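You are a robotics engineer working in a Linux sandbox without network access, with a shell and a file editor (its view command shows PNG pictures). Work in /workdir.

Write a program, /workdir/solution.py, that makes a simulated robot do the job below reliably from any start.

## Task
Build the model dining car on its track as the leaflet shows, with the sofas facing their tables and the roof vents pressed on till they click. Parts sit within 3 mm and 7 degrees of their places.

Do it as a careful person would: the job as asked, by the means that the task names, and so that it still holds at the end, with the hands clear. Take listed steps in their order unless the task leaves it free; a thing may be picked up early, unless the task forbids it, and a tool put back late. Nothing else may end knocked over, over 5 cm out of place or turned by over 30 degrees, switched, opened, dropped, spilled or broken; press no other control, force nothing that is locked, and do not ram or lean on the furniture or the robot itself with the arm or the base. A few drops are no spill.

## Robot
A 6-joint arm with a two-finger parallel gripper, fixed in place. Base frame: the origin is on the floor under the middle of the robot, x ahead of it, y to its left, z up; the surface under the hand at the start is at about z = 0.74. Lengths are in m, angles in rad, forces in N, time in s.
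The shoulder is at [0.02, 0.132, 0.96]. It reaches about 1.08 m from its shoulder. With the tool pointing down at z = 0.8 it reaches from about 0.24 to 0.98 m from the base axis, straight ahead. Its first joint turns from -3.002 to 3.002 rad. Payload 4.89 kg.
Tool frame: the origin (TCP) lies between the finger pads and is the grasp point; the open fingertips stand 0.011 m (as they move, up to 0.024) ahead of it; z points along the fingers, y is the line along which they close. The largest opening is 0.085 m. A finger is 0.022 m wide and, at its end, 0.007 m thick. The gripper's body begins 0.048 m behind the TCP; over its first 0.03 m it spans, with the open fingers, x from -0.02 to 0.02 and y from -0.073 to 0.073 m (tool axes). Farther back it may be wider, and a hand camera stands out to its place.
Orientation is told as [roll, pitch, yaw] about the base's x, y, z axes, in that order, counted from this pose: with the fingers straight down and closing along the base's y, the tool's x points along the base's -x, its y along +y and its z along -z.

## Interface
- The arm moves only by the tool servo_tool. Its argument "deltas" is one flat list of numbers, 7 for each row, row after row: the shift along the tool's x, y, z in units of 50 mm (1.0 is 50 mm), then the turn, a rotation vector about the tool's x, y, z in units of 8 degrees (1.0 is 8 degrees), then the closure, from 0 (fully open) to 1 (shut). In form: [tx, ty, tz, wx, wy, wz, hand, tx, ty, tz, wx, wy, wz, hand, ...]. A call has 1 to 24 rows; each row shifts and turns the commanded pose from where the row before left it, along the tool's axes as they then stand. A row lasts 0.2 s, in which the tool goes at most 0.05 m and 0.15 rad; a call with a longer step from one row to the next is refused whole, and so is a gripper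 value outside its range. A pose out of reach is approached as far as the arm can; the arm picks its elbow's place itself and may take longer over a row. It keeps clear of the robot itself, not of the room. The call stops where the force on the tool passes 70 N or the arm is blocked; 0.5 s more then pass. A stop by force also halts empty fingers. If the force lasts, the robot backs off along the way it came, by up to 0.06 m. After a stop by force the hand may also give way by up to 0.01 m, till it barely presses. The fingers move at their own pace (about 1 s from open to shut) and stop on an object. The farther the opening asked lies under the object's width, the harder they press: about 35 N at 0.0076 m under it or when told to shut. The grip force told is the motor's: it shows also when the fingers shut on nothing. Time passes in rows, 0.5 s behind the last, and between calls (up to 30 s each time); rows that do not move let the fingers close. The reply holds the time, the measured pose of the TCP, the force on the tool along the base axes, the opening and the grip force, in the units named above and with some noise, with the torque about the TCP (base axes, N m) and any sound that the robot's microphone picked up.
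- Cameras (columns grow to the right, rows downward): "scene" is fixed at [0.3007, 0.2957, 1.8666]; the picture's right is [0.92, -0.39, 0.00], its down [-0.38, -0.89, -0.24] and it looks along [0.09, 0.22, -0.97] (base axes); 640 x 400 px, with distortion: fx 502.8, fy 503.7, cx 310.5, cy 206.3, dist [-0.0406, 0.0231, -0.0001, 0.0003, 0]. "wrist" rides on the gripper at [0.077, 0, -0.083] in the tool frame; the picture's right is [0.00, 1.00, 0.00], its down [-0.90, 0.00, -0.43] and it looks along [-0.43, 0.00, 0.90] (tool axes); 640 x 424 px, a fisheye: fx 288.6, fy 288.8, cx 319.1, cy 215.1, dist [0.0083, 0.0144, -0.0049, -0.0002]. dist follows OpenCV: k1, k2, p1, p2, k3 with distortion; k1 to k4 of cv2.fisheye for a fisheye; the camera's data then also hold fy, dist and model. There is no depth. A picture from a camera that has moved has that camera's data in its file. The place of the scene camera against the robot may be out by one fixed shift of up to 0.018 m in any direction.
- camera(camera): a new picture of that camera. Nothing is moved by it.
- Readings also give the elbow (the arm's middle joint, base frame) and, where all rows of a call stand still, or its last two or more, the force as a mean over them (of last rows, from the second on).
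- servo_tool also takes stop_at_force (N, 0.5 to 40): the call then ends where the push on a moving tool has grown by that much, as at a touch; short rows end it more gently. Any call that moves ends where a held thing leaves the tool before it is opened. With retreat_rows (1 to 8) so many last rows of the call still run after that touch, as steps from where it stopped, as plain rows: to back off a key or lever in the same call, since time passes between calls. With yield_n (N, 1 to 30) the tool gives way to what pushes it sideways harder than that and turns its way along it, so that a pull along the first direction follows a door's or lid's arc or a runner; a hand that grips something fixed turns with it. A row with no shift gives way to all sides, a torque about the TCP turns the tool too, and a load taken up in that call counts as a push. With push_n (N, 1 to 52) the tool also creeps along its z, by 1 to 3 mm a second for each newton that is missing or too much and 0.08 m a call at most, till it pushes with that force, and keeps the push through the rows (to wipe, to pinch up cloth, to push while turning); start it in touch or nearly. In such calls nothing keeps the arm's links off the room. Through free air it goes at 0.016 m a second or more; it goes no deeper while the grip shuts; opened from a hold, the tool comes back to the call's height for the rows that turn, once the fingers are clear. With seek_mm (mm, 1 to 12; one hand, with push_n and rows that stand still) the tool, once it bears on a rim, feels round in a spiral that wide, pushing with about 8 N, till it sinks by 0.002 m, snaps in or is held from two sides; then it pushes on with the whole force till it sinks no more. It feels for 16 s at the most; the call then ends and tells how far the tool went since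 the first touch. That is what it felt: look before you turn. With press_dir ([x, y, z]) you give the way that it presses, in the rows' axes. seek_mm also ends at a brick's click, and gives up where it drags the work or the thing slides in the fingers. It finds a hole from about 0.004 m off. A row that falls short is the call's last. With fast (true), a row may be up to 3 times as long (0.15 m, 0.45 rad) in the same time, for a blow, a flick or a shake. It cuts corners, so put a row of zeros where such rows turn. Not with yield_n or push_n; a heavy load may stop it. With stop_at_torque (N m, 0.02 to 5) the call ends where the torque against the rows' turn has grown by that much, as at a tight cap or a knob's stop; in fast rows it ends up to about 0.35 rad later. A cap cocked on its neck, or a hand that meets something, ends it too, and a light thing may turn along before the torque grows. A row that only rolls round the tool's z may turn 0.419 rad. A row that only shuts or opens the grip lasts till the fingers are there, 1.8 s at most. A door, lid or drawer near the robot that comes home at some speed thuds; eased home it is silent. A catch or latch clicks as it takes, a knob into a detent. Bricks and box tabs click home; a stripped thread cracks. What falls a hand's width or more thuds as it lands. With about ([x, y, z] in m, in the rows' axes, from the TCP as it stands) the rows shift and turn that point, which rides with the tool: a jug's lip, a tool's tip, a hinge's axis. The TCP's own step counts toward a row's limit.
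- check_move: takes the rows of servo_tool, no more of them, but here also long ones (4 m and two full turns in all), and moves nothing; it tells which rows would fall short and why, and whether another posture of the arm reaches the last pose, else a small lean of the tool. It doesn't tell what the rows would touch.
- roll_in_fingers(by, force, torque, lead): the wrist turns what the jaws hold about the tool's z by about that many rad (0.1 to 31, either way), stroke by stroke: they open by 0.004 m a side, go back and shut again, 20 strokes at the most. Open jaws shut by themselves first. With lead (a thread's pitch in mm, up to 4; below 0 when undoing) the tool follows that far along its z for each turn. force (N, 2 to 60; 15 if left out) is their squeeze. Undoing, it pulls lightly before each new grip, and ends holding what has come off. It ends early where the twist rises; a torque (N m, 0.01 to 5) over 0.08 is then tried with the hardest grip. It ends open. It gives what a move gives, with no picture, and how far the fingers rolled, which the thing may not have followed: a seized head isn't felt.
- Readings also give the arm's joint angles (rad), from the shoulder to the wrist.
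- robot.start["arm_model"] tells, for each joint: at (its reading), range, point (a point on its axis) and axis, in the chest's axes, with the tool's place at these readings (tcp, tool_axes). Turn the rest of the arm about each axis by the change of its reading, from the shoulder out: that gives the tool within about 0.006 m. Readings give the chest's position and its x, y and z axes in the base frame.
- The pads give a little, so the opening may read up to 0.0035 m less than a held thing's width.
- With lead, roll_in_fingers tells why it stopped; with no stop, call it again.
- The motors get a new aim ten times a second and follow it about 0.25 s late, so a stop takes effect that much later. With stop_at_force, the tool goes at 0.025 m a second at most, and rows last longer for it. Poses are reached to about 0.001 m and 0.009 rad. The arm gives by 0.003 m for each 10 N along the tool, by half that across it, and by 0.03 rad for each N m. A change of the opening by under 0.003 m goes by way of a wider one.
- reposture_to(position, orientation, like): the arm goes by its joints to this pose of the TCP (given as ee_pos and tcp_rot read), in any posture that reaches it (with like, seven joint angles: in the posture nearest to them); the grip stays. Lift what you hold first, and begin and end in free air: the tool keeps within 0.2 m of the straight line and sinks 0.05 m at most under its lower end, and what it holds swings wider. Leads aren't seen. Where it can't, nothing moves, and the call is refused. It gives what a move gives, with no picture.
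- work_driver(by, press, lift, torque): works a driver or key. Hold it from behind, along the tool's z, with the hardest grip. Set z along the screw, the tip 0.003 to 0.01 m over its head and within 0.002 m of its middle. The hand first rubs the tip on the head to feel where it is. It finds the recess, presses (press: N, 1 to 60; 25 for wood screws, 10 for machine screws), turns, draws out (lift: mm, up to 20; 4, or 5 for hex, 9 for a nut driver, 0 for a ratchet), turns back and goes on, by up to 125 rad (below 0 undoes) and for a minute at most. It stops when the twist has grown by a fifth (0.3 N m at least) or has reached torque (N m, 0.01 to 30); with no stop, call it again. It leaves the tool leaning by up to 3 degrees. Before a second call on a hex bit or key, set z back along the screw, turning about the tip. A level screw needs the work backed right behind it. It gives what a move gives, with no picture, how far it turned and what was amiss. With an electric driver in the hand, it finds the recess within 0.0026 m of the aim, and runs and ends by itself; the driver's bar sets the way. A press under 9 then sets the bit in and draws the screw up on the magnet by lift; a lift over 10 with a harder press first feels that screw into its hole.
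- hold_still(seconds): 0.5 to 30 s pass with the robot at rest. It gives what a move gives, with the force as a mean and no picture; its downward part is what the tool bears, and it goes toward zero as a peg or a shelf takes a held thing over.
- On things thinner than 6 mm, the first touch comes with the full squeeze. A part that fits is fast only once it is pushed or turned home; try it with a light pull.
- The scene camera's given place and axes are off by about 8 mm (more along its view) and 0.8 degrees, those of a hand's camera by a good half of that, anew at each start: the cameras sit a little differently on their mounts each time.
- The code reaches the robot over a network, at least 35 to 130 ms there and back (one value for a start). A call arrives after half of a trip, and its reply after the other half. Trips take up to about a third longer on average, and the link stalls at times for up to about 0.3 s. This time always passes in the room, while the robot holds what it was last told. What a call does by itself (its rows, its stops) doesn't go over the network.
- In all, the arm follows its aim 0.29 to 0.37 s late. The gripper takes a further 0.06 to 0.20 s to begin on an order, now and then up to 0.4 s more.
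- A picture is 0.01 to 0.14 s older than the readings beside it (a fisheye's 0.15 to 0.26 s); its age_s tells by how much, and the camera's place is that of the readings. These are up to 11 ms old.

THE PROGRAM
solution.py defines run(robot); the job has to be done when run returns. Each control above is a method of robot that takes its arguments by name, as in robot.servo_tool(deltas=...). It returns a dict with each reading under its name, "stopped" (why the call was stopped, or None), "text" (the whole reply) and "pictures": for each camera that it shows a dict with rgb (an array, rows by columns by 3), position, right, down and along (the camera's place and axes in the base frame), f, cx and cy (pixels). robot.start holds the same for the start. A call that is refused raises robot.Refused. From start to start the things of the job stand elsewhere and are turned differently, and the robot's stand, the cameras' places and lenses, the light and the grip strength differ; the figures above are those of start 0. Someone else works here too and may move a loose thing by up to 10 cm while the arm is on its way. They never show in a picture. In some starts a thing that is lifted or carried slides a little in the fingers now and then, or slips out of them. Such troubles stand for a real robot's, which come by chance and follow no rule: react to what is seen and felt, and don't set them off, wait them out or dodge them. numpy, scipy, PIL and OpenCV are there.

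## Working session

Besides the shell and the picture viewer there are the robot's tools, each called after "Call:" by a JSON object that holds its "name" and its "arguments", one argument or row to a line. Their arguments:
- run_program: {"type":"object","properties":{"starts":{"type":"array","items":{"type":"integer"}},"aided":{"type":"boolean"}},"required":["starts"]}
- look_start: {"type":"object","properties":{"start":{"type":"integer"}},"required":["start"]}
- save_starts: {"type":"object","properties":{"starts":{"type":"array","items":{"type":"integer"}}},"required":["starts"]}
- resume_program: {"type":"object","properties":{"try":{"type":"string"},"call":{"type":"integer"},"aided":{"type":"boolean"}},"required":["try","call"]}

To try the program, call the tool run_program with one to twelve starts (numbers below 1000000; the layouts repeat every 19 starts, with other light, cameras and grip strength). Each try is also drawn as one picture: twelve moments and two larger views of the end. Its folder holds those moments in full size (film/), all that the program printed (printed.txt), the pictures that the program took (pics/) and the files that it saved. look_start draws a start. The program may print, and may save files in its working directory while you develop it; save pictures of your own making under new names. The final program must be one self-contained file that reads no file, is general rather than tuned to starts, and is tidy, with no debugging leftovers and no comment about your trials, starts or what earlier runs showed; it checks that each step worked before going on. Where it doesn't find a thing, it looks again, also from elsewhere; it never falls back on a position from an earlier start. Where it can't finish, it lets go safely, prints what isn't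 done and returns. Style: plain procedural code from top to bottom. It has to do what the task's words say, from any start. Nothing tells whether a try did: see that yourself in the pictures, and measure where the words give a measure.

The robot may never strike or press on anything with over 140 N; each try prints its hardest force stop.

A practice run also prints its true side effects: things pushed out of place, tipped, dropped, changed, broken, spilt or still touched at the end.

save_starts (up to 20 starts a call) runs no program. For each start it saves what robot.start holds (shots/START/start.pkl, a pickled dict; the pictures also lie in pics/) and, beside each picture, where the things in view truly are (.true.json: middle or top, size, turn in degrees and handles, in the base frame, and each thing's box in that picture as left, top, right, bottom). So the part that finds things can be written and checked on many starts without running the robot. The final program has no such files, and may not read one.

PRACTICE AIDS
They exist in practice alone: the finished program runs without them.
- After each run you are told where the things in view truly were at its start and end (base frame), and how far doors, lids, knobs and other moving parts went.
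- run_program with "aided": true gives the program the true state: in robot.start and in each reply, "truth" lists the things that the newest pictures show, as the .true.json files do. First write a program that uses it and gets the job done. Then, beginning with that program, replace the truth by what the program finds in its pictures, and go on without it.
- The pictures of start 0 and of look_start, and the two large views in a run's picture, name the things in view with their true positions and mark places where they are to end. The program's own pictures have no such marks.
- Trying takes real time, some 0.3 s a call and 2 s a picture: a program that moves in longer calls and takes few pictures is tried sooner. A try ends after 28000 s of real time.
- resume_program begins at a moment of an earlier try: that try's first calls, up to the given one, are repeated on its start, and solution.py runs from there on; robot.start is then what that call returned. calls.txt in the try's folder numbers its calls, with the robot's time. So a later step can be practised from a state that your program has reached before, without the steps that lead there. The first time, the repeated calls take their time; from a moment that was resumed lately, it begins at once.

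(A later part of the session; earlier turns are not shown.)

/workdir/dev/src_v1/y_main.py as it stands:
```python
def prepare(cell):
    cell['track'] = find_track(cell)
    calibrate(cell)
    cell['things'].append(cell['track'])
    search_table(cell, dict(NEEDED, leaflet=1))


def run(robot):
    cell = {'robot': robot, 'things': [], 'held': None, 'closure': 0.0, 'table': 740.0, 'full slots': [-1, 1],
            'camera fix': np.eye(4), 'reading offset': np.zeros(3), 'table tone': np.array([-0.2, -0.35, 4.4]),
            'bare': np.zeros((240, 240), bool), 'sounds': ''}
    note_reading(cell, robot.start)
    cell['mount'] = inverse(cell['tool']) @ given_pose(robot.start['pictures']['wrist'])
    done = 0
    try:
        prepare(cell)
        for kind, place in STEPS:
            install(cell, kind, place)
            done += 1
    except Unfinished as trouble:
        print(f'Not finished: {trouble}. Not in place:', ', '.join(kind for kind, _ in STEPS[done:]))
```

```bash
cd /workdir/dev; cat src/d_tumbled.py src/e_grasp.py
```

```text
# ---------------------------------------------------------------- finding a part that has fallen

def stray_patches(cell, picture, kind, point):
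    """The patches of the kind's main colour that no known thing explains, the nearest to the point first.

    Each comes as its points on the level plane through the point.
    """
    model, labels = SHAPES[kind], picture['labels'].copy()
    colours = [WHITE, GREY, DARK] if WHITE in model['main'] else model['main']
    for thing in cell['things']:
        if colour_share(cell, picture, thing)[0]:
            alike = None if thing['kind'] == 'leaflet' else colours
            labels[silhouette(cell, picture, thing, alike, margin=3)] = HIDDEN
    span = 1.2 * (camera_pose(cell, picture)[2, 3] - point[2]) + model['radius']
    step = span / 350
    mask = np.isin(plan_view(cell, dict(picture, labels=labels), point - span, point + span, point[2], step),
                   colours[:2]).astype(np.uint8)
    speck, join = (np.ones((2 * int(size / step) + 3,) * 2) for size in (model['radius'] / 100, model['radius'] / 2.5))
    mask = cv2.morphologyEx(mask, cv2.MORPH_OPEN, speck)
    count, patches = cv2.connectedComponents(cv2.morphologyEx(mask, cv2.MORPH_CLOSE, join[:21, :21]))
    patches = [point[:2] - span + np.argwhere(patches == i)[:, ::-1] * step for i in range(1, count)]
    sides = np.sort(np.ptp(model['corners'], axis=0))
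    patches = [patch for patch in patches if len(patch) * step ** 2 > 0.25 * sides[0] * sides[2]
               and np.ptp(patch, axis=0).max() < 3.5 * sides[2]]
    return sorted(patches, key=lambda patch: np.linalg.norm(patch.mean(0) - point[:2]))


def grazing_planes(eye, patch, z):
    """Planes through the eye that touch the patch from all sides, as normals and offsets."""
    angles = np.arange(16) * np.pi / 8
    directions = np.c_[np.cos(angles), np.sin(angles)]
    normals = np.c_[directions * (eye[2] - z), ((patch - eye[:2]) @ directions.T).max(0)]
    normals /= np.linalg.norm(normals, axis=1, keepdims=True)
    return np.c_[normals, normals @ eye]


def poses_between(planes, kind, count=20):
    """Some quite different poses in which the part's main body about touches all the planes."""
    model, normals = SHAPES[kind], planes[:, :3]
    corners = np.vstack([part['corners'] for part in model['solids'] if part['colour'] in model['main']])
    corners = corners[ConvexHull(corners).vertices]

    def misfit(turns):
        room = planes[:, 3] - (normals @ turns.as_matrix() @ corners.T).max(2)
        shifts = room @ np.linalg.pinv(normals).T
        return abs(shifts @ normals.T - room).mean(1), shifts

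    turns, poses = Rotation.random(3000, random_state=0), []
    errors = misfit(turns)[0]
    nudges = np.random.default_rng(0).normal(size=(120, 3)) * (np.arange(120) > 0)[:, None]
    for _ in range(count):
        turn = turns[errors.argmin()]
        errors[(turns * turn.inv()).magnitude() < 0.6] = np.inf
        for size in (0.12, 0.06, 0.03, 0.015, 0.007):
            nearby = Rotation.from_rotvec(size * nudges) * turn
            near_errors, shifts = misfit(nearby)
            turn, shift = nearby[near_errors.argmin()], shifts[near_errors.argmin()]
        poses.append(rigid(shift, turn.as_rotvec()))
    return poses


def laid_flat(cell, kind, pose):
    """The pose nearest to this one in which the part rests on one of its sides, on the table or on the rack."""
    corners, axis = SHAPES[kind]['corners'], abs(pose[2, :3]).argmax()
    turn = Rotation.align_vectors([(0, 0, np.sign(pose[2, axis]))], [pose[:3, axis]])[0]
    middle = apply(pose, corners.mean(0))
    flat = rigid(middle, turn.as_rotvec()) @ at(*-middle) @ pose
    height = (flat[2, 3] if flat[2, 2] > 0.9 else apply(flat, corners)[:, 2].min()) - cell['table']
    return at(z=RACK_TOP * (height > RACK_TOP / 2) - height) @ flat


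def judged(cell, pictures, kind, pose, spread):
    """The part as it fits the pictures near this pose, with a score that is 0 if they don't bear it out."""
    thing = dict(kind=kind, pose=pose, placed=False)
    for reaches in ((6, 4), (3, 2, 1.5)):
        thing['pose'], quality = fit_edges(cell, pictures, thing, spread, reaches)
    overlap = np.mean([colour_overlap(cell, picture, thing) for picture in pictures])
    sunk = cell['table'] - apply(thing['pose'], SHAPES[kind]['corners'])[:, 2].min()
    thing['pose'] = at(z=max(sunk, 0)) @ thing['pose']
    return dict(thing, score=(quality + overlap) * (quality > 0.45 and overlap > 0.4 and sunk < 4))


def best_fit(cell, pictures, kind, poses):
    """The part in the pose, near one of these, that the pictures bear out best; lying flat counts as likelier."""
    turn = 3 / SHAPES[kind]['radius']
    options = sorted((judged(cell, pictures, kind, pose, (3, 3, 3, 0.1, 0.1, turn)) for pose in poses),
                     key=lambda thing: -thing['score'])
    for option in options[:4]:
        flat = judged(cell, pictures, kind, laid_flat(cell, kind, option['pose']), (3, 3, 0, 0, 0, turn))
        options.append(dict(flat, score=1.13 * flat['score']))
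    return max(options, key=lambda thing: thing['score'])


def nearest_of(cell, kind, pose, within=20):
    near = [thing for thing in things_of(cell, kind) if apart(thing['pose'], pose) < within]
    return min(near, key=lambda thing: apart(thing['pose'], pose), default=None)


def locate(cell, kind, last_pose):
    """Look from three sides for a part that may lie any way up near this pose, and add it to the things."""
    point = np.append(last_pose[:2, 3], cell['table'] + 20)
    picture = overview(cell, point)
    patches = stray_patches(cell, picture, kind, point)[:3] if picture else []
    finds = [(dict(score=0), [])]
    for spot in [*(np.append(patch.mean(0), point[2]) for patch in patches), point]:
        pictures = [look_from(cell, views_of(spot, 125 + 0.7 * SHAPES[kind]['radius'],
                                             neutral_yaw(spot) + turn + np.array([0, 0.4, -0.4]), (0.15, 0.5, -0.5)))
                    for turn in (-2.1, 0, 2.1)]
        if pictures := list(filter(None, pictures)):
            planes = [grazing_planes(camera_pose(cell, picture)[:3, 3], patch, spot[2])
                      for picture in pictures for patch in stray_patches(cell, picture, kind, spot)[:1]]
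            poses = poses_between(np.vstack(planes), kind) if len(planes) > 1 else []
            finds.append((best_fit(cell, pictures, kind, [last_pose, *poses]), pictures))
            if finds[-1][0]['score'] > 1.32:
                break
    thing, pictures = max(finds, key=lambda find: find[0]['score'])
    if thing['score'] < 1:
        return None
    if kind == 'vent':
        thing['pose'] = thing['pose'] @ at(yaw=heading(thing['pose'][2]))
    cell['things'].append(thing)
    for picture in pictures:
        update_things(cell, picture)
    return nearest_of(cell, kind, thing['pose'])


# ---------------------------------------------------------------- choosing a grip

# The ways to pinch a part: along which of its axes, the width there and the middle of that width.
PINCHES = dict(bogie=[(1, 46, 0), (0, 66, 0)], floor=[(1, 58, 0), (0, 6, ROD_X), (0, 6, -ROD_X)],
               counter=[(1, 36, 0), (0, 22, 0), (2, 38.5, 19.2)], table=[(1, 36, 0), (0, 24, 0), (2, 21.3, 10.6)],
               sofa=[(1, 36, 0), (0, 18, 0), (2, 29, 14.4)], end=[(1, 58, 0), (0, 29, -2), (2, 50, 25)],
               wall=[(1, 4, 0)], roof=[(1, 58, 0)], vent=[(1, 17, 0)])
# To be fitted into the car, a part is pinched across from above: the heights over its foot
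# that the fingertips may then have, and how far off its middle they may be.
TIP_HEIGHTS = dict(bogie=(9, 14), floor=(2,), counter=(6, 14), table=(7, 14), sofa=(3, 8), end=(30, 38),
                   wall=(31,), roof=(2,), vent=(2.5,))
SHIFTS = dict(floor=(0, 20, -20, 40, -40), roof=(0, 20, -20, 40, -40), wall=(0, 28, -28, 56, -56), vent=(0,))


def twins_of(kind, pose):
    """The poses in which the part looks just the same."""
    turns = dict(sofa=1, end=1, vent=12).get(kind, 2)
    return [pose @ at(yaw=2 * np.pi * k / turns) for k in range(turns)]


def grip_of(pose, tool, width, cost, rest=None, way=None, spares=(11, 7)):
    """A grip on a part that lies in this pose, with the tool's pose on the part and the width pinched.

    The fingers come in at the first pose of way, wider by one of the spares, and go along it as they shut.
    A grip with a rest only serves to lay the part down elsewhere, that way up.
    """
    return dict(pose=pose, tool=tool, width=width, cost=cost, rest=rest, way=way or [tool], spares=spares)


def fitting_grips(cell, thing, seat):
    """The grips in which the part can go straight into its seat."""
    kind, track, width = thing['kind'], cell['track']['pose'], PINCHES[thing['kind']][0][1]
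    outward = apply(inverse(track), seat[:3, 3])[0] * track[:3, 0]
    grips = []
    for pose, side, (i, height), (j, shift) in product(
            twins_of(kind, thing['pose']), (0, np.pi), enumerate(TIP_HEIGHTS[kind]),
            enumerate(SHIFTS.get(kind, (0, 5, -5)))):
        tool = tool_pose((shift, 0, height + finger_reach(width)), side)
        if pose[2, 2] > 0.88 and reachable(cell, seat @ tool):
            camera_inside = (seat @ tool)[:3, 0] @ outward < -20
            grips.append(grip_of(pose, tool, width, 2 * i + 3 * j + 3 * camera_inside))
    return grips


def resting_pose(kind, pose, axis):
    """How to lay down a part that is pinched along this axis: upright if it can be, else on a side."""
    up = pose[2, :3] * (np.arange(3) != axis)
    side = abs(up[:2]).argmax() if axis == 2 else 1 - axis
    turn = np.zeros(3)
    if axis == 2 or up[2] < -0.35:
        turn = np.cross(np.copysign(np.eye(3)[side], up[side]), (0, 0, np.pi / 2))
    corners = apply(rigid(turn=turn), SHAPES[kind]['corners'])
    return rigid(-np.append((corners.min(0) + corners.max(0))[:2] / 2, corners[:, 2].min()), turn)


def shifting_grips(thing):
    """The grips, with slanted fingers too, in which the part can be laid down elsewhere and set upright."""
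    kind, grips = thing['kind'], []
    cloud = SHAPES[kind]['cloud']
    skews = (0, 0.22, -0.22, 0.44, -0.44) if SHAPES[kind]['radius'] < 50 else (0,)
    upright_vent = kind == 'vent' and abs(thing['pose'][2, 2]) > 0.99
    for pose, (axis, width, middle) in product(twins_of(kind, thing['pose'])[:6 if upright_vent else 1], PINCHES[kind]):
        if abs(pose[2, axis]) > 0.45:
            continue
        rest, across = resting_pose(kind, pose, axis), np.eye(3)[axis]
        up = pose[2, :3] * (1 - across) / np.linalg.norm(pose[2, :3] * (1 - across))
        level = np.eye(4)
        level[:3, :3] = np.c_[np.cross(across, up), across, up]
        points = apply(inverse(level), cloud)
        level = level @ at(points[:, 0].mean(), middle, points[:, 2].min())
        for side, tilt in product((0, np.pi), np.arange(-1.05, 0.6, 0.2625)):
            slant = tool_pose((0, 0, 0), side, tilt)
            if not -1.1 < yaw_and_tilt(rest @ level @ slant)[1] < 0.6:
                continue
            for height, shift in product((2, 6, 12, 20, 30, 55), (0, 4, -4, 9, -9, 20, -20, 40, -40)):
                tips = level @ at(x=shift, z=height + 11 * abs(np.sin(tilt))) @ slant
                x, y, z = apply(inverse(tips), cloud).T
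                pressed = (abs(x) < 11) & (z < 0) & (z > -36) & (abs(abs(y) - width / 2) < 1.5)
                tool = tips @ at(z=-finger_reach(width))
                depth = min(-z[pressed & (y * s > 0)].min(initial=0) for s in BOTH)
                if depth > 3 and lowest_of(hand_solids(width)[:2], rest @ tool) > 1.5:
                    lever = np.linalg.norm(apply(pose, cloud[pressed].mean(0))[:2] - apply(pose, cloud.mean(0))[:2])
                    cost = 4 * abs(tilt) + max(14 - depth, 0) / 1.5 + np.sqrt(lever) + 40 / pressed.sum()
                    grips += [grip_of(pose, tool, width, cost + 8 * (axis == 2) + 20 * abs(skew), rest,
                                      [skewed(pose, tool, skew)], np.array([11, 7]) + 30 * abs(skew))
                              for skew in skews]
    return grips


def skewed(pose, tool, skew):
    """The tool's pose on the part, turned about the plumb line; the fingers then turn the part as they shut."""
    tips = apply(tool, (0, 0, 15))
    return rigid(tips, skew * pose[2, :3]) @ at(*-tips) @ tool


def face_up(wall_pose):
    return max(twins_of('wall', wall_pose), key=lambda pose: pose[2, 1])


def flat_grips(wall_pose):
    """The grips across a fallen wall's height, in which it can be laid over an edge of the rack."""
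    pose, face = face_up(wall_pose), rigid((0, -2.1, 24.8), (-np.pi / 2, 0, 0))
    return [grip_of(pose, face @ tool_pose((shift, 0, 0.8 + finger_reach(49.6)), side), 49.6, 3 * j, np.eye(4))
            for side in (0, np.pi) for j, shift in enumerate(SHIFTS['wall']) if pose[2, 1] > 0.85]


def scooping_grips(wall_pose):
    """The grips for a fallen wall with room under its top edge: the fingers raise that edge as they shut."""
    pose, edge = face_up(wall_pose), np.array([0, -2.1, 49.6])
    raised = rigid(turn=(min(np.arcsin(pose[2, 2].clip(-1, 1)) - np.pi / 4, 0), 0, 0))
    grips = []
    for side, (j, shift) in product((0, np.pi), enumerate(SHIFTS['wall'])):
        tool = tool_pose((shift, 0, 36.6 + finger_reach(4)), side)
        way = [at(*edge - apply(raised, edge)) @ raised @ at(y=8.4) @ tool, raised @ tool]
        grips.append(grip_of(pose, tool, 4, 3 * j, way=way, spares=(23,)))
    return grips if pose[2, 2] > -0.1 and abs(pose[2, 0]) < 0.3 else []


def lowest_of(solids, pose):
    return apply(pose, np.vstack([part['corners'] for part in solids]))[:, 2].min()


def room_for(cell, tool, gap, points):
    """How far the hand stays from the points as it comes in to this pose; 0 if it can't come there."""
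    hand, back = hand_solids(gap), tool @ at(z=-45)
    if lowest_of(hand, tool) < cell['table'] + 1.5 or not all(
            reachable(cell, pose) for pose in (tool, back, at(z=60) @ tool)):
        return 0.0
    room = 30.0
    for pose in (tool, tool @ at(z=-22), back, at(z=25) @ back):
        if room > 1.5:
            room = min(room, distance_to(hand, pose, points))
    return room


def best_grip(cell, grips):
    """The best of the grips that is in reach and has room, with the opening to come in with."""
    points, best = obstacle_points(cell), None
    for grip in grips:
        grip['cost'] += abs(last_joint(grip['pose'] @ grip['way'][0]))
    for grip in sorted(grips, key=lambda grip: grip['cost']):
        for spare in grip['spares']:
            if best and grip['cost'] > best['cost']:
                return best
            opening = min(grip['width'] + spare, 85)
            room = room_for(cell, grip['pose'] @ grip['way'][0], opening, points)
            cost = grip['cost'] + 2 * max(5 - room, 0)
            if room > 1.5 and (not best or cost < best['cost']):
                best = dict(grip, cost=cost, opening=opening)
    return best


def choose_grip(cell, thing, seat):
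    """A grip that takes the part straight to its seat, else one to lay it down better with, else None."""
    if grip := best_grip(cell, fitting_grips(cell, thing, seat)):
        return grip
    if thing['kind'] == 'wall':
        return best_grip(cell, scooping_grips(thing['pose'])) or best_grip(cell, flat_grips(thing['pose']))
    return best_grip(cell, shifting_grips(thing))


# ---------------------------------------------------------------- taking a part and laying it down

def look_at(cell, thing):
    """Look closely at a loose thing; returns it as it now stands, or None if it isn't about there."""
    pose, kind = thing['pose'], thing['kind']
    picture = look_from(cell, views_of(pose[:3, 3], 100 + 0.7 * SHAPES[kind]['radius'],
                                       heading(pose[:3, 3]) + np.array([0, 0.7, -0.7, 1.4, -1.4])))
    if picture is None:
        return None
    if stands_loose(cell, thing):
        thing.update(identify(cell, picture, kind, *pose[:2, 3]) or {})
    else:
        thing['pose'] = refit(cell, picture, thing)[0]
    update_things(cell, picture)
    return nearest_of(cell, kind, pose)


def find_part(cell, kind, seat):
    """A loose part of this kind, measured from near by; one that has just been lost comes first."""
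    last_pose, cell['lost'] = cell['lost'], None
    if last_pose is not None and (thing := locate(cell, kind, last_pose)):
        return thing
    search_table(cell, {kind: 1} if kind in NEEDED else {})
    if thing := nearest_of(cell, kind, seat, np.inf):
        if found := look_at(cell, thing):
            return found
        raise Mishap('it is not where it was')
    for x, y in STATIONS:
        if thing := locate(cell, kind, cell['track']['pose'] @ at(x, y)):
            return thing
    raise Unfinished(f'no {kind} was found')


def pick_up(cell, thing, grip):
    """Go over the part, measure it once more, and take it with this grip."""
    thing['pose'], width = grip['pose'], grip['width']
    cloud = apply(inverse(grip['tool']), SHAPES[thing['kind']]['cloud'])
    back = at(z=cloud[np.hypot(cloud[:, 0], cloud[:, 1]) < 45, 2].min() - 8 - finger_reach(width))
    set_opening(cell, grip['opening'])
    travel(cell, thing['pose'] @ grip['way'][0] @ back)
    picture = photograph(cell)
    loose = stands_loose(cell, thing)
    pose, quality = fit_edges(cell, [picture], thing, LEVEL, (6, 3, 1.5)) if loose else refit(cell, picture, thing)
    if quality > 0.35 and colour_share(cell, picture, thing)[1] > 0.3:
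        thing['pose'], way = pose, [pose @ tool for tool in grip['way']]
        move_to(cell, way[0] @ back)
        if move_to(cell, way[0], step=4, stop_at_force=5):
            settle(cell, way[0], 0.9)
            cell['closure'] = 1.0
            for tool in way[1:]:
                move_to(cell, tool, step=12)
            set_opening(cell, 0)
            if (0.9 if grip['rest'] is None else 0.3) * width - 1 < cell['gap'] < width + grip['spares'][-1] - 4:
                # Shutting squares the part between the pads; what is left of the miss stays.
                miss = inverse(cell['tool']) @ way[-1]
                thing['in hand'] = rigid(miss[:3, 3] * (1, 0, 1), turn_of(miss) * (0, 1, 0)) @ inverse(grip['tool'])
                thing.update(grip=grip, gap=cell['gap'])
                cell['held'] = thing
                return
            set_opening(cell, grip['opening'])
        move_to(cell, cell['aim'] @ back, step=10)
    lose(cell, thing)
    raise Mishap('it could not be taken')


def let_go(cell):
    """Open the fingers a little and draw them back clear of the part."""
    held, cell['held'] = cell['held'], None
    set_opening(cell, held['grip']['width'] + 9)
    move_to(cell, cell['aim'] @ at(z=-55), step=10)


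def table_places(cell):
    """Poses in which the held part can lie on the table: first those near by, well in reach and with much room."""
    held, edges, tree = cell['held'], cell['table edges'], cKDTree(obstacle_points(cell)[:, :2])
    rest = np.eye(4) if held['grip']['rest'] is None else held['grip']['rest']
    cloud = SHAPES[held['kind']]['cloud']
    spots = apply(cell['track']['pose'], np.mgrid[-500:500:20, -200:300:20, :1].reshape(3, -1).T)
    costs = np.linalg.norm(spots - held['pose'][:3, 3], axis=1) + 3 * (np.hypot(*spots[:, :2].T) - 800).clip(0)
    options = []
    for yaw in heading(cell['track']['pose'][:3, 0]) + np.arange(12) * np.pi / 6:
        outlines = spots[:, None, :2] + apply(at(yaw=yaw) @ rest, cloud[::len(cloud) // 40 + 1])[:, :2]
        on_table = (outlines @ edges[:, :2].T + edges[:, 2] < 0).all((1, 2))
        room = tree.query(outlines, distance_upper_bound=60)[0].min(1).clip(0, 60)
        turn = np.linalg.norm(turn_of(inverse(at(yaw=yaw) @ rest) @ held['pose']))
        options += [(costs[i] - 8 * room[i] + 20 * turn, at(*spots[i], yaw) @ rest)
                    for i in np.flatnonzero(on_table & (room > 8))]
    return [pose for _, pose in sorted(options, key=lambda option: option[0])]


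def rack_places(cell):
    """Poses for the held wall: upright in a slot of the rack, or flat on it with its top edge standing out."""
    held, rack_pose = cell['held'], things_of(cell, 'empty_rack', True)[0]['pose']
    if held['grip']['rest'] is None:
        poses = [pose for side in BOTH for pose in twins_of('wall', rack_pose @ at(0, RACK_Y * side, RACK_Z))]
    else:
        edges = [(x, 42 * side, np.pi * (side > 0)) for x in (0, 70, -70) for side in BOTH]
        edges += [(140 * side, 0, side * np.pi / 2) for side in BOTH]
        ledges = [rack_pose @ at(x, y, RACK_TOP, yaw) @ rigid((0, 29.6, 2.1), (np.pi / 2, 0, 0)) for x, y, yaw in edges]
        poses = [pose for pose in ledges if best_grip(cell, scooping_grips(pose))]
    others = [thing for thing in cell['things'] if thing is not held and thing['kind'] != 'empty_rack']
    points = obstacle_points(dict(cell, things=others))
    return sorted((pose for pose in poses if distance_to(SHAPES['wall']['solids'], pose, points) > 3),
                  key=lambda pose: apart(pose, held['pose']))


def set_down(cell):
    """Lay the held part on a free place of the table, or a wall on the rack."""
    held, points = cell['held'], obstacle_points(cell)
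    places, room = (rack_places(cell), 1.5) if held['kind'] == 'wall' else (table_places(cell), 8)
    for tool in (place @ inverse(held['in hand']) for place in places):
        if room_for(cell, tool, held['grip']['width'] + 9, points) > room:
            travel(cell, at(z=20) @ tool)
            move_up(cell, -24, step=1.5, stop_at_force=3)
            let_go(cell)
            lose(cell, held)
            return
    raise Mishap('there is no room to lay it down')


def way_out(cell, thing, others):
    """The level shift that gives the part the most room without pushing it into the other things."""
    cloud = apply(thing['pose'], SHAPES[thing['kind']]['cloud'])
    cloud, edges = cloud[::len(cloud) // 150 + 1], cell['table edges']
    others = others[others[:, 2] > cloud[:, 2].min() + 2]
    in_plan, in_space, options = cKDTree(others[:, :2]), cKDTree(others), []
    for angle in np.arange(24) * np.pi / 12:
        brushed = 0.0
        for length in range(10, 90, 10):
            shift = length * np.array([np.cos(angle), np.sin(angle), 0])
            brushed += (in_space.query(cloud + shift)[0] < 4).mean()
            cramped = (50 - in_plan.query((cloud + shift)[:, :2])[0].clip(0, 50)).mean()
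            outside = ((cloud + shift)[:, :2] @ edges[:, :2].T + edges[:, 2]).max().clip(0)
            far = max(np.hypot(*(cloud.mean(0) + shift)[:2]) - 800, 0)
            options.append((cramped + 100 * brushed + outside + far / 5 + abs(length - 30) / 10, shift))
    return min(options, key=lambda option: option[0])[1]


def drag_clear(cell, thing):
    """Press the shut fingers on a part that offers no grip, and drag it to where it has more room."""
    lose(cell, thing)
    others, cloud = obstacle_points(cell), apply(thing['pose'], SHAPES[thing['kind']]['cloud'])
    shift, middle, options = way_out(cell, thing, others), cloud.mean(0), []
    for spot, yaw, tilt in product(cloud[::len(cloud) // 25 + 1], np.arange(12) * np.pi / 6, (0, 0.3, -0.3, -0.6)):
        top = cloud[np.hypot(*(cloud - spot)[:, :2].T) < 12, 2].max() + 11 * abs(np.sin(tilt))
        tool = tool_pose((*spot[:2], top), yaw, tilt) @ at(z=-finger_reach(0))
        options.append((np.hypot(*(spot - middle)[:2]) + 30 * abs(tilt) + abs(last_joint(tool)), tool))
    for _, tool in sorted(options, key=lambda option: option[0]):
        if all(room_for(cell, at(*share * shift) @ tool, 0, others) > 3 for share in (0, 0.5, 1)):
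            set_opening(cell, 0)
            travel(cell, tool @ at(z=-15))
            move_to(cell, tool @ at(z=6), step=2, stop_at_force=3)
            follow(cell, line(cell['aim'], at(*shift) @ cell['aim'], 3), push_n=4, stop_at_force=15)
            move_to(cell, cell['tool'] @ at(z=-45), step=10)
            cell['lost'] = at(*shift) @ thing['pose']
            return
    raise Mishap('there is no way to get at it')
```

```bash
cd /workdir/dev; cat src/f_build.py src/y_main.py src/z_debug.py; cat brief.sh; ls /workdir/runs | tail -30
```

```text
# ---------------------------------------------------------------- setting a part in its place

# The leaflet's steps: each part with its place on the track (x, y, height over the table, yaw).
STEPS = [
    ('bogie', (PIN_X, 0, 21, 0)), ('bogie', (-PIN_X, 0, 21, 0)),
    ('floor', (0, 0, 43, 0)),
    ('counter', (0, 0, 53, 0)), ('table', (72, 0, 53, 0)), ('table', (-72, 0, 53, 0)),
    ('sofa', (46, 0, 53, 0)), ('sofa', (98, 0, 53, np.pi)),
    ('sofa', (-46, 0, 53, np.pi)), ('sofa', (-98, 0, 53, 0)),
    ('end', (ROD_X, 0, 53, np.pi)), ('end', (-ROD_X, 0, 53, 0)),
    ('wall', (0, SLOT_Y, 53, 0)), ('wall', (0, -SLOT_Y, 53, 0)),
    ('roof', (0, 0, 103, 0)),
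    ('vent', (ROD_X, 0, 118, 0)), ('vent', (-ROD_X, 0, 118, 0))]

# The height over its seat at which a part first meets its guides, and how far out these are.
GUIDES = dict(bogie=(8, 15), floor=(8.5, 112), counter=(5.2, 15), table=(5.2, 15), sofa=(5.2, 15),
              end=(73.2, 15), wall=(50, 131), roof=(23.2, 137), vent=(8.2, 0))


def between(right, left, z):
    return at(*(right[:2] + left[:2]) / 2, z, heading(right - left))


def seat_of(cell, kind, place):
    """Where the part goes, reckoned from the parts that carry it as they were last seen."""
    x, y, z, yaw = place
    if kind == 'bogie':
        return cell['track']['pose'] @ at(*place)
    if kind == 'floor':
        return between(*(bogie['pose'][:3, 3] for bogie in things_of(cell, 'bogie', True)), cell['table'] + z)
    if kind == 'wall':
        right, left = (end['pose'] for end in things_of(cell, 'end', True))
        return between(apply(right, (SLOT_X, -y, 0)), apply(left, (SLOT_X, y, 0)), cell['table'] + z)
    return things_of(cell, 'floor', True)[0]['pose'] @ at(x, y, z - 43, yaw)


def in_seat(thing, seat):
    span = GUIDES[thing['kind']][1]
    return thing['pose'][2, 2] > 0.996 and any(
        max(offset(pose, seat, span)) < 2.3 for pose in twins_of(thing['kind'], thing['pose']))


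def measure_car(cell, picture):
    """Measure anew the parts of the car that carry others: they shift a little within their play."""
    for kind in ('bogie', 'floor', 'end'):
        for thing in things_of(cell, kind, True):
            if apart(thing['pose'], picture['tool']) < SHAPES[kind]['radius'] + 95:
                pose, quality = refit(cell, picture, thing)
                if quality > 0.6:
                    thing['pose'] = pose


def measure_ends(cell):
    """Look down on each end of the car, to see where the slots for the walls are."""
    for end in things_of(cell, 'end', True):
        if picture := look_from(cell, [end['pose'] @ tool_pose((0, 0, 115), yaw) for yaw in (np.pi, 0)]):
            measure_car(cell, picture)


def measure_in_hand(cell, picture):
    """See how the held part sits in the fingers; it may have slid down on the way."""
    held, tool = cell['held'], picture['tool']
    fits = []
    for slide in (0,) if held['kind'] == 'wall' else (0, 2, 4, 6, 9, 12):
        held['pose'] = tool @ at(z=slide) @ held['in hand']
        spread = (0.3, 0.2, 1, 0.001, 0.01, 0.002) if slide else (0.3, 0.2, 0.05, 0.001, 0.002, 0.002)
        held['pose'], quality = fit_edges(cell, [picture], held, spread, (3, 2, 1.5), tool)
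        fits.append((quality + 4 * colour_overlap(cell, picture, held) + 0.2 * (slide == 0), quality, held['pose']))
    _, quality, held['pose'] = max(fits, key=lambda fit: fit[0])
    if quality < 0.3:
        raise Mishap('it sits askew in the fingers')
    held['in hand'] = inverse(tool) @ held['pose']


def level_wall(cell, seat, top):
    """Bear the held wall on both ends, just inside their slots: that levels it and tells how low it hangs."""
    held = cell['held']
    inward = (things_of(cell, 'floor', True)[0]['pose'][:2, 3] - seat[:2, 3]) / 4
    move_to(cell, at(*inward, top + 10) @ seat @ inverse(held['in hand']), step=5)
    if move_up(cell, -18, step=1, stop_at_force=2.5):
        raise Mishap('it did not come to bear on the ends')
    held['in hand'] = inverse(cell['tool']) @ at(z=seat[2, 3] + top - held['pose'][2, 3]) @ held['pose']
    move_up(cell, 4)


def lower(cell, seat, entry):
    """Let the held part down by feel; returns how high over its seat it came to bear."""
    held, stops = cell['held'], 0
    follow(cell, [cell['aim']], rest=4)
    free, free_moment = cell['force'], cell['moment']
    height = held['pose'][2, 3] - seat[2, 3]
    while height > -4:
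        entering = height > entry - 4.5
        drop, step = (height + 5, 0.8) if height < 13 else (4, 1) if entering else (min(height - 9, 20), 3)
        stops += not move_up(cell, -drop, step, rest=5, stop_at_force=3)
        height, push = held['pose'][2, 3] - seat[2, 3], cell['force'] - free
        # A wall that catches at one end would only pivot in the fingers, under very little force.
        twist = abs((cell['moment'] - free_moment) @ seat[:3, 1])
        caught = held['kind'] == 'wall' and entering and 0.13 * push[2] + twist > 0.12
        if caught or stops > 2 or stops and (height < 0.8 or height > entry - 1.5):
            break
        if np.linalg.norm(push[:2]) > 1:
            move_to(cell, at(*0.2 * push[:2]) @ cell['aim'])
    return height


def clicked(cell):
    return 'snap' in cell['sounds'] or 'click' in cell['sounds']


def press_home(cell):
    """Press the held vent down on its rod till it clicks."""
    for force in (6, 12, 18):
        if not clicked(cell):
            follow(cell, [cell['aim']], rest=9, push_n=force)
            cell['aim'] = cell['tool']
    return clicked(cell)


def insert(cell, kind, place):
    """Carry the held part to its place and set it in, trying a little aside where it catches."""
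    held, (entry, span) = cell['held'], GUIDES[kind]
    travel(cell, at(z=entry + 12) @ seat_of(cell, kind, place) @ inverse(held['in hand']))
    for x, y in ((0, 0), (0, 0), (0.8, 0), (-0.8, 0), (0, 0.7), (0, -0.7), (1.5, 0), (-1.5, 0)):
        picture = photograph(cell)
        measure_in_hand(cell, picture)
        measure_car(cell, picture)
        seat = seat_of(cell, kind, place) @ at(x, y)
        if kind == 'wall':
            level_wall(cell, seat, entry)
        hover = at(z=entry + (2 if kind == 'wall' else 4)) @ seat @ inverse(held['in hand'])
        move_to(cell, hover, step=5)
        settle(cell, hover, 0.75 + span / 300, span)
        cell['sounds'] = ''
        height = lower(cell, seat, entry)
        if press_home(cell) if kind == 'vent' and height < entry - 2 else height < 3.3:
            return
        move_up(cell, entry + 13 - (held['pose'][2, 3] - seat[2, 3]), step=5)
    raise Mishap('it would not go in')


def sits_well(cell, thing, place):
    """Check in a picture that the part that has just been let go sits in its place."""
    picture = photograph(cell)
    measure_car(cell, picture)
    thing['pose'] = seat = seat_of(cell, thing['kind'], place)
    thing['pose'], quality = refit(cell, picture, thing)
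    return quality > 0.5 and colour_share(cell, picture, thing)[1] > 0.25 and in_seat(thing, seat)


def try_part(cell, kind, place):
    """One try at a step; returns the part once it is seen in its seat, or None if it was only laid down better."""
    if cell['held']:
        set_down(cell)
    if kind == 'wall':
        measure_ends(cell)
    seat = seat_of(cell, kind, place)
    thing = find_part(cell, kind, seat)
    if in_seat(thing, seat):
        return thing
    grip = choose_grip(cell, thing, seat)
    if not grip:
        drag_clear(cell, thing)
        return None
    pick_up(cell, thing, grip)
    if grip['rest'] is not None:
        set_down(cell)
        return None
    insert(cell, kind, place)
    let_go(cell)
    if kind == 'vent' or sits_well(cell, thing, place):
        return thing
    lose(cell, thing)
    raise Mishap('it does not seem to sit right')


def install(cell, kind, place):
    for _ in range(14):
        try:
            if thing := try_part(cell, kind, place):
                thing.update(pose=seat_of(cell, kind, place), placed=True)
                return
        except (Mishap, cell['robot'].Refused) as trouble:
            print(f'The {kind}: {trouble}.')
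    raise Unfinished(f'the {kind} could not be put in its place')


# ---------------------------------------------------------------- the job

def survey(cell):
    """Find the track, calibrate the camera on it, and find the parts."""
    cell['track'] = find_track(cell)
    calibrate(cell)
    cell['things'] = [cell['track']]
    search_table(cell, NEEDED)
    cell['table edges'] = ConvexHull(obstacle_points(cell)[1:, :2]).equations
    if not things_of(cell, 'rack'):
        raise Mishap('the rack with the walls was not found')
    stand = things_of(cell, 'rack')[0]
    stand = look_at(cell, stand) or stand
    cell['things'] += [dict(stand, kind='wall', pose=stand['pose'] @ at(0, RACK_Y * side, RACK_Z)) for side in BOTH]
    stand.update(kind='empty_rack', placed=True)


def prepare(cell):
    for _ in range(3):
        try:
            return survey(cell)
        except (Mishap, cell['robot'].Refused) as trouble:
            print(f'While looking round: {trouble}.')
    raise Unfinished('the table could not be surveyed')


def clear_away(cell):
    """Lay down what the hand still holds, and lift the hand clear."""
    for _ in range(2):
        try:
            if cell['held']:
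                set_down(cell)
            move_up(cell, max(cell['table'] + 260 - cell['tool'][2, 3], 0), step=25)
            return
        except (Mishap, cell['robot'].Refused) as trouble:
            print(f'While clearing away: {trouble}.')


def run(robot):
    cell = {'robot': robot, 'things': [], 'held': None, 'lost': None, 'closure': 0.0, 'sounds': '', 'table': 740.0,
            'table tone': np.array([-0.2, -0.35, 4.4]), 'camera fix': np.eye(4), 'reading offset': np.zeros(3)}
    note_reading(cell, robot.start)
    cell['mount'] = inverse(cell['tool']) @ given_pose(robot.start['pictures']['wrist'])
    done = 0
    try:
        prepare(cell)
        for kind, place in STEPS:
            install(cell, kind, place)
            done += 1
        print('The dining car is built.')
    except Unfinished as trouble:
        print(f'Not finished: {trouble}. Not in place:', ', '.join(kind for kind, _ in STEPS[done:]))
    clear_away(cell)



# ================= dev hooks (not in the final program)
import pickle as _pk, time as _tm, traceback as _tb
np.set_printoptions(precision=2, suppress=True, linewidth=220)
_D = dict(n=0, calls=0, t0=_tm.time(), truth=None, cell=None, clock=0, step=-1)
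_NAME = dict(floor='carriage floor', sofa='model sofa', table='model table', counter='model counter', end='carriage end', wall='window wall', roof='carriage roof', vent='roof vent')
def _xya(p): return np.array([p[0, 3], p[1, 3], p[2, 3], np.degrees(heading(p[:3, 0]))])
def _v6(p): return np.r_[p[:3, 3], turn_of(p) * 1000]
_F = open('log.txt', 'w')
def LOG(*a): print('[%d %.0fs]' % (_D['calls'], _D['clock']), *a, flush=True, file=_F)
def _state(cell): return {k: v for k, v in cell.items() if k != 'robot'}
def REPORT(cell):
    LOG('fix', _v6(cell['camera fix']), cell['reading offset'], cell['mount'][:3, 3], 'table %.2f' % cell['table'], 'real %.0f' % (_tm.time() - _D['t0']))
    for t in sorted(cell['things'], key=lambda t: t['kind']): print('   ', t['kind'], _xya(t['pose']), '%.2f' % t.get('score', 0), t['placed'], file=_F)
class _Robot:
    def __init__(s, r): s.r = r; s.start = r.start; s.Refused = r.Refused
    def __getattr__(s, n):
        f = getattr(s.r, n)
        def g(**k):
            try: q = f(**k)
            except s.Refused as e:
                LOG('REFUSED', e); _D['calls'] += 1; raise
            _D['calls'] += 1; _D['clock'] = q.get('clock', _D['clock'])
            if q.get('truth'): _D['truth'] = q['truth']
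            if n != 'camera':
                if q.get('stopped') and (_D.get('seat') is None or 'as was asked' not in q['stopped']): LOG('STOPPED', q['stopped'], q['wrist_force'])
                if q.get('heard'): LOG('SOUND', q.get('heard'))
            return q
        return g
_note = note_reading
def note_reading(cell, reply): _D['cell'] = cell; _note(cell, reply)
_prep = prepare_picture
def prepare_picture(cell, shot):
    _D['n'] += 1; s = dict(shot); s['rgb'] = cv2.imencode('.png', shot['rgb'])[1]
    _pk.dump(dict(shot=s, cell=_state(cell), truth=_D['truth'], calls=_D['calls']), open('p%03d.pkl' % _D['n'], 'wb'))
    return _prep(cell, shot)
_upd = update_things
def update_things(cell, picture):
    b = {id(t): t for t in cell['things']}; t0 = _tm.time(); _upd(cell, picture); a = {id(t): t for t in cell['things']}
    f = lambda t: '%s(%.0f,%.0f,%.0f|%.2f)' % (t['kind'], *_xya(t['pose'])[[0, 1, 3]], t.get('score', 0))
    LOG('p%03d' % _D['n'], _xya(cell['tool']).round(), '%.1fs' % (_tm.time() - t0), *['+' + f(t) for i, t in a.items() if i not in b], *['-' + f(t) for i, t in b.items() if i not in a])
_run = run
RESUME = None
DROPS = None
def run(robot):
    robot = _Robot(robot)
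    _D['rng'] = np.random.default_rng(int(abs(robot.start['pictures']['wrist']['f']) * 1000) if 'wrist' in (robot.start.get('pictures') or {}) else 1)
    _D['drops'] = list(DROPS(_D['rng'])) if DROPS else []
    if _D['drops']: LOG('test drops at steps', _D['drops'])
    try:
        if RESUME is None: return _run(robot)
        import base64, zlib
        d = _pk.loads(zlib.decompress(base64.b64decode(RESUME))); cell = d['cell']; cell['robot'] = robot; _D.update(cell=cell, calls=d['calls'], n=d['n'])
        try:
            for kind, place in STEPS[_done(cell):]: install(cell, kind, place)
            print('The dining car is built.')
        except Unfinished as e: print('Not finished', e)
        clear_away(cell)
    except Exception: LOG('CRASH', _tb.format_exc()); raise
    finally: REPORT(_D['cell'])
def _done(c): return sum(t['placed'] and t['kind'] in GUIDES for t in c['things'])
def _wrap(name, before=None, after=None):
    f = globals()[name]
    def g(cell, *a, **k):
        b = before(cell, *a) if before else None
        r = f(cell, *a, **k)
        if after: after(cell, r, b, *a)
        return r
    globals()[name] = g
def _near(t):
    return min([x for x in _D['truth'] or [] if x['name'] == _NAME.get(t['kind'], t['kind'])], key=lambda x: np.linalg.norm(np.array(x['centre']) * 1000 - t['pose'][:3, 3]), default=None)
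def _truth(t):
    x = _near(t)
    if not x: return ''
    k = SHAPES[t['kind']]['corners']; mid = apply(t['pose'], (k.min(0) + k.max(0)) / 2)
    return 'TRUE d %s yaw %s tilt %s' % ((np.array(x['centre']) * 1000 - mid).round(1), x['yaw'], x['tilt'])
def _tilt(p): return 'tilt %.0f' % np.degrees(np.arccos(np.clip(p[2, 2], -1, 1)))
def _bi(c, k, p):
    i = _D['step'] = _done(c); LOG('===== step', i, k, p, 'real %.0f' % (_tm.time() - _D['t0']))
    _pk.dump(dict(cell=_state(c), calls=_D['calls'], n=_D['n']), open('s%02d.pkl' % i, 'wb'))
_wrap('install', _bi)
_try = try_part
def try_part(cell, kind, place):
    _D['seat'] = None; _D['all'] = False; _D['tries'] = _D.get('tries', 0) + 1
    _pk.dump(dict(cell=_state(cell), calls=_D['calls'], n=_D['n']), open('t%02d.pkl' % _D['tries'], 'wb'))
    try: return _try(cell, kind, place)
    except Mishap as e: LOG('MISHAP', kind, e, '(next t%02d)' % (_D['tries'] + 1), 'tool', _xya(cell['tool']), 'line', [f.name for f in _tb.extract_tb(e.__traceback__)][2:]); raise
_wrap('prepare', None, lambda c, r, b: REPORT(c))
_wrap('find_part', None, lambda c, t, b, *a: LOG('found', t['kind'], _xya(t['pose']), _tilt(t['pose']), _truth(t)))
_wrap('locate', lambda c, *a: (_tm.time(), _D['n']), lambda c, t, b, k, p: LOG('LOCATE p%03d-%03d %.0fs' % (b[1] + 1, _D['n'], _tm.time() - b[0]), _xya(p), '->', (_xya(t['pose']), _tilt(t['pose']), t['score'], _truth(t)) if t else None))
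_wrap('best_grip', lambda c, *a: _tm.time(), lambda c, r, b, g: g and not (c['held'] and c['held']['kind'] == 'wall') and LOG('grip of %d' % len(g), '%.1fs' % (_tm.time() - b), None if r is None else ('SHIFT' if r['rest'] is not None else 'SCOOP' if len(r['way']) > 1 else 'fit', np.degrees(yaw_and_tilt(r['pose'] @ r['way'][0])).round().tolist(), r['width'], r['opening'], r['tool'][:3, 3], 'cost %.1f' % r['cost'], 'stretch %.0f' % stretch(r['pose'] @ r['way'][0]))))
_wrap('set_down', lambda c: c['held'], lambda c, r, t: LOG('set down', _xya(t['pose']), _tilt(t['pose']), 'track', apply(inverse(c['track']['pose']), t['pose'][:3, 3])))
_wrap('pick_up', None, lambda c, r, b, t, g: LOG('pick p%03d' % _D['n'], 'gap %.1f' % c['gap'], 'F', c['force'], _v6(t['in hand'] @ g['tool']), _truth(t)))
def _am(c, r, b, p):
    t = c['held']; d = _v6(t['in hand'] @ inverse(b))
    x = _near(t); k = SHAPES[t['kind']]['corners']; mid = apply(t['pose'], (k.min(0) + k.max(0)) / 2)
    LOG('in hand p%03d' % _D['n'], d, 'gap %.1f' % c['gap'], 'SLID' if abs(d[2]) > 1 else '', 'TRUE d %s tilt %s' % (p['tool'][:3, :3].T @ (np.array(x['centre']) * 1000 - mid), x['tilt']) if x else '')
_wrap('measure_in_hand', lambda c, p: c['held']['in hand'], _am)
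_wrap('measure_car', lambda c, p: [(t, t['pose']) for t in c['things']], lambda c, r, b, p: LOG('car p%03d' % _D['n'], *['%s %s' % (t['kind'], _v6(inverse(q) @ t['pose'])[[0, 1, 5]]) for t, q in b if t['pose'] is not q]))
def _bw(c, seat, top): _D['seat'] = seat; return c['held']['in hand']
def _aw(c, r, b, *a): _D['seat'] = None; LOG('level wall', _v6(c['held']['in hand'] @ inverse(b)))
_wrap('level_wall', _bw, _aw)
def _bl(c, seat, e): _D['seat'] = _D['last seat'] = seat; LOG('hover', _v6(inverse(seat) @ c['held']['pose']), _truth(c['held']))
def _al(c, r, b, *a): _D['seat'] = None; LOG('lower ->', '%.2f' % r)
_wrap('lower', _bl, _al)
_wrap('press_home', lambda c: _D.update(seat=_D['last seat']), lambda c, r, b: _al(c, r, b))
def _af(c, r, b, *a):
    s = _D.get('seat')
    if s is not None and c['held']: LOG('    ', _v6(inverse(s) @ c['held']['pose']), 'F', s[:3, :3].T @ c['force'], 'M', s[:3, :3].T @ c['moment'], '' if r else 'stop')
_wrap('follow', None, _af)
def _as(c, r, b, t, place):
    LOG('CHECK p%03d' % _D['n'], t['kind'], r, 'vs seat', _v6(inverse(seat_of(c, t['kind'], place)) @ t['pose'])[[0, 1, 5]], _truth(t))
_wrap('sits_well', None, _as)
_wrap('way_out', None, lambda c, r, b, *a: LOG('way out', r))
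def _ad(c, r, b, t): _D['all'] = False; LOG('DRAGGED', t['kind'], _xya(t['pose']), '->', _xya(c['lost']), '%.0fs' % (_tm.time() - b))
_wrap('drag_clear', lambda c, t: _D.update(all=True) or _tm.time(), _ad)
_wrap('follow', None, lambda c, r, b, *a: _D.get('all') and LOG('  at', _xya(c['tool']), np.degrees(yaw_and_tilt(c['tool'])).round(), 'F', c['force'], 'gap %.1f' % c['gap'], r))
_wrap('pick_up', lambda c, t, g: _D.update(all=t['kind'] == 'wall' and t['pose'][2, 2] < 0.9), lambda c, *a: _D.update(all=False))
_insert = insert
def insert(cell, kind, place):
    if _D['step'] in _D['drops']:
        _D['drops'].remove(_D['step']); share = _D['rng'].uniform(0.15, 0.8)
        goal = at(z=GUIDES[kind][0] + 12) @ seat_of(cell, kind, place) @ inverse(cell['held']['in hand'])
        real = follow
        def partial(cell, poses, **k):
            globals()['follow'] = real
            real(cell, poses[:max(int(len(poses) * share), 3)], rest=0)
            LOG('TEST DROP', kind, _xya(cell['held']['pose']), 'track', apply(inverse(cell['track']['pose']), cell['held']['pose'][:3, 3]))
            set_opening(cell, cell['gap'] + 12); set_opening(cell, 0); raise Mishap('test drop failed')
        globals()['follow'] = partial
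        travel(cell, goal)
    return _insert(cell, kind, place)
#!/bin/bash
# brief.sh RUN FROMSTEP [n]: the log without the fine print
sed -n "/step $2 /,\$p" /workdir/runs/$1/log.txt | grep -v "^\[[0-9 s]*\]     \|^    \|\] car p\|\] p[0-9]* .*s$\|force on the tool changed" | sed 's/np.float64//; s/array//g; s/; the commanded.*//' | cut -c1-190 | head -${3:-40}
019_start7
019_start8
019_start9
020_start11
020_start12
020_start15
020_start18
020_start2
020_start3
020_start4
020_start5
020_start6
020_start7
020_start8
020_start9
021_start3
022_start18
023_start3
024_start19
024_start20
024_start21
024_start22
024_start24
024_start28
024_start29
024_start32
024_start33
024_start35
024_start36
024_start37
```

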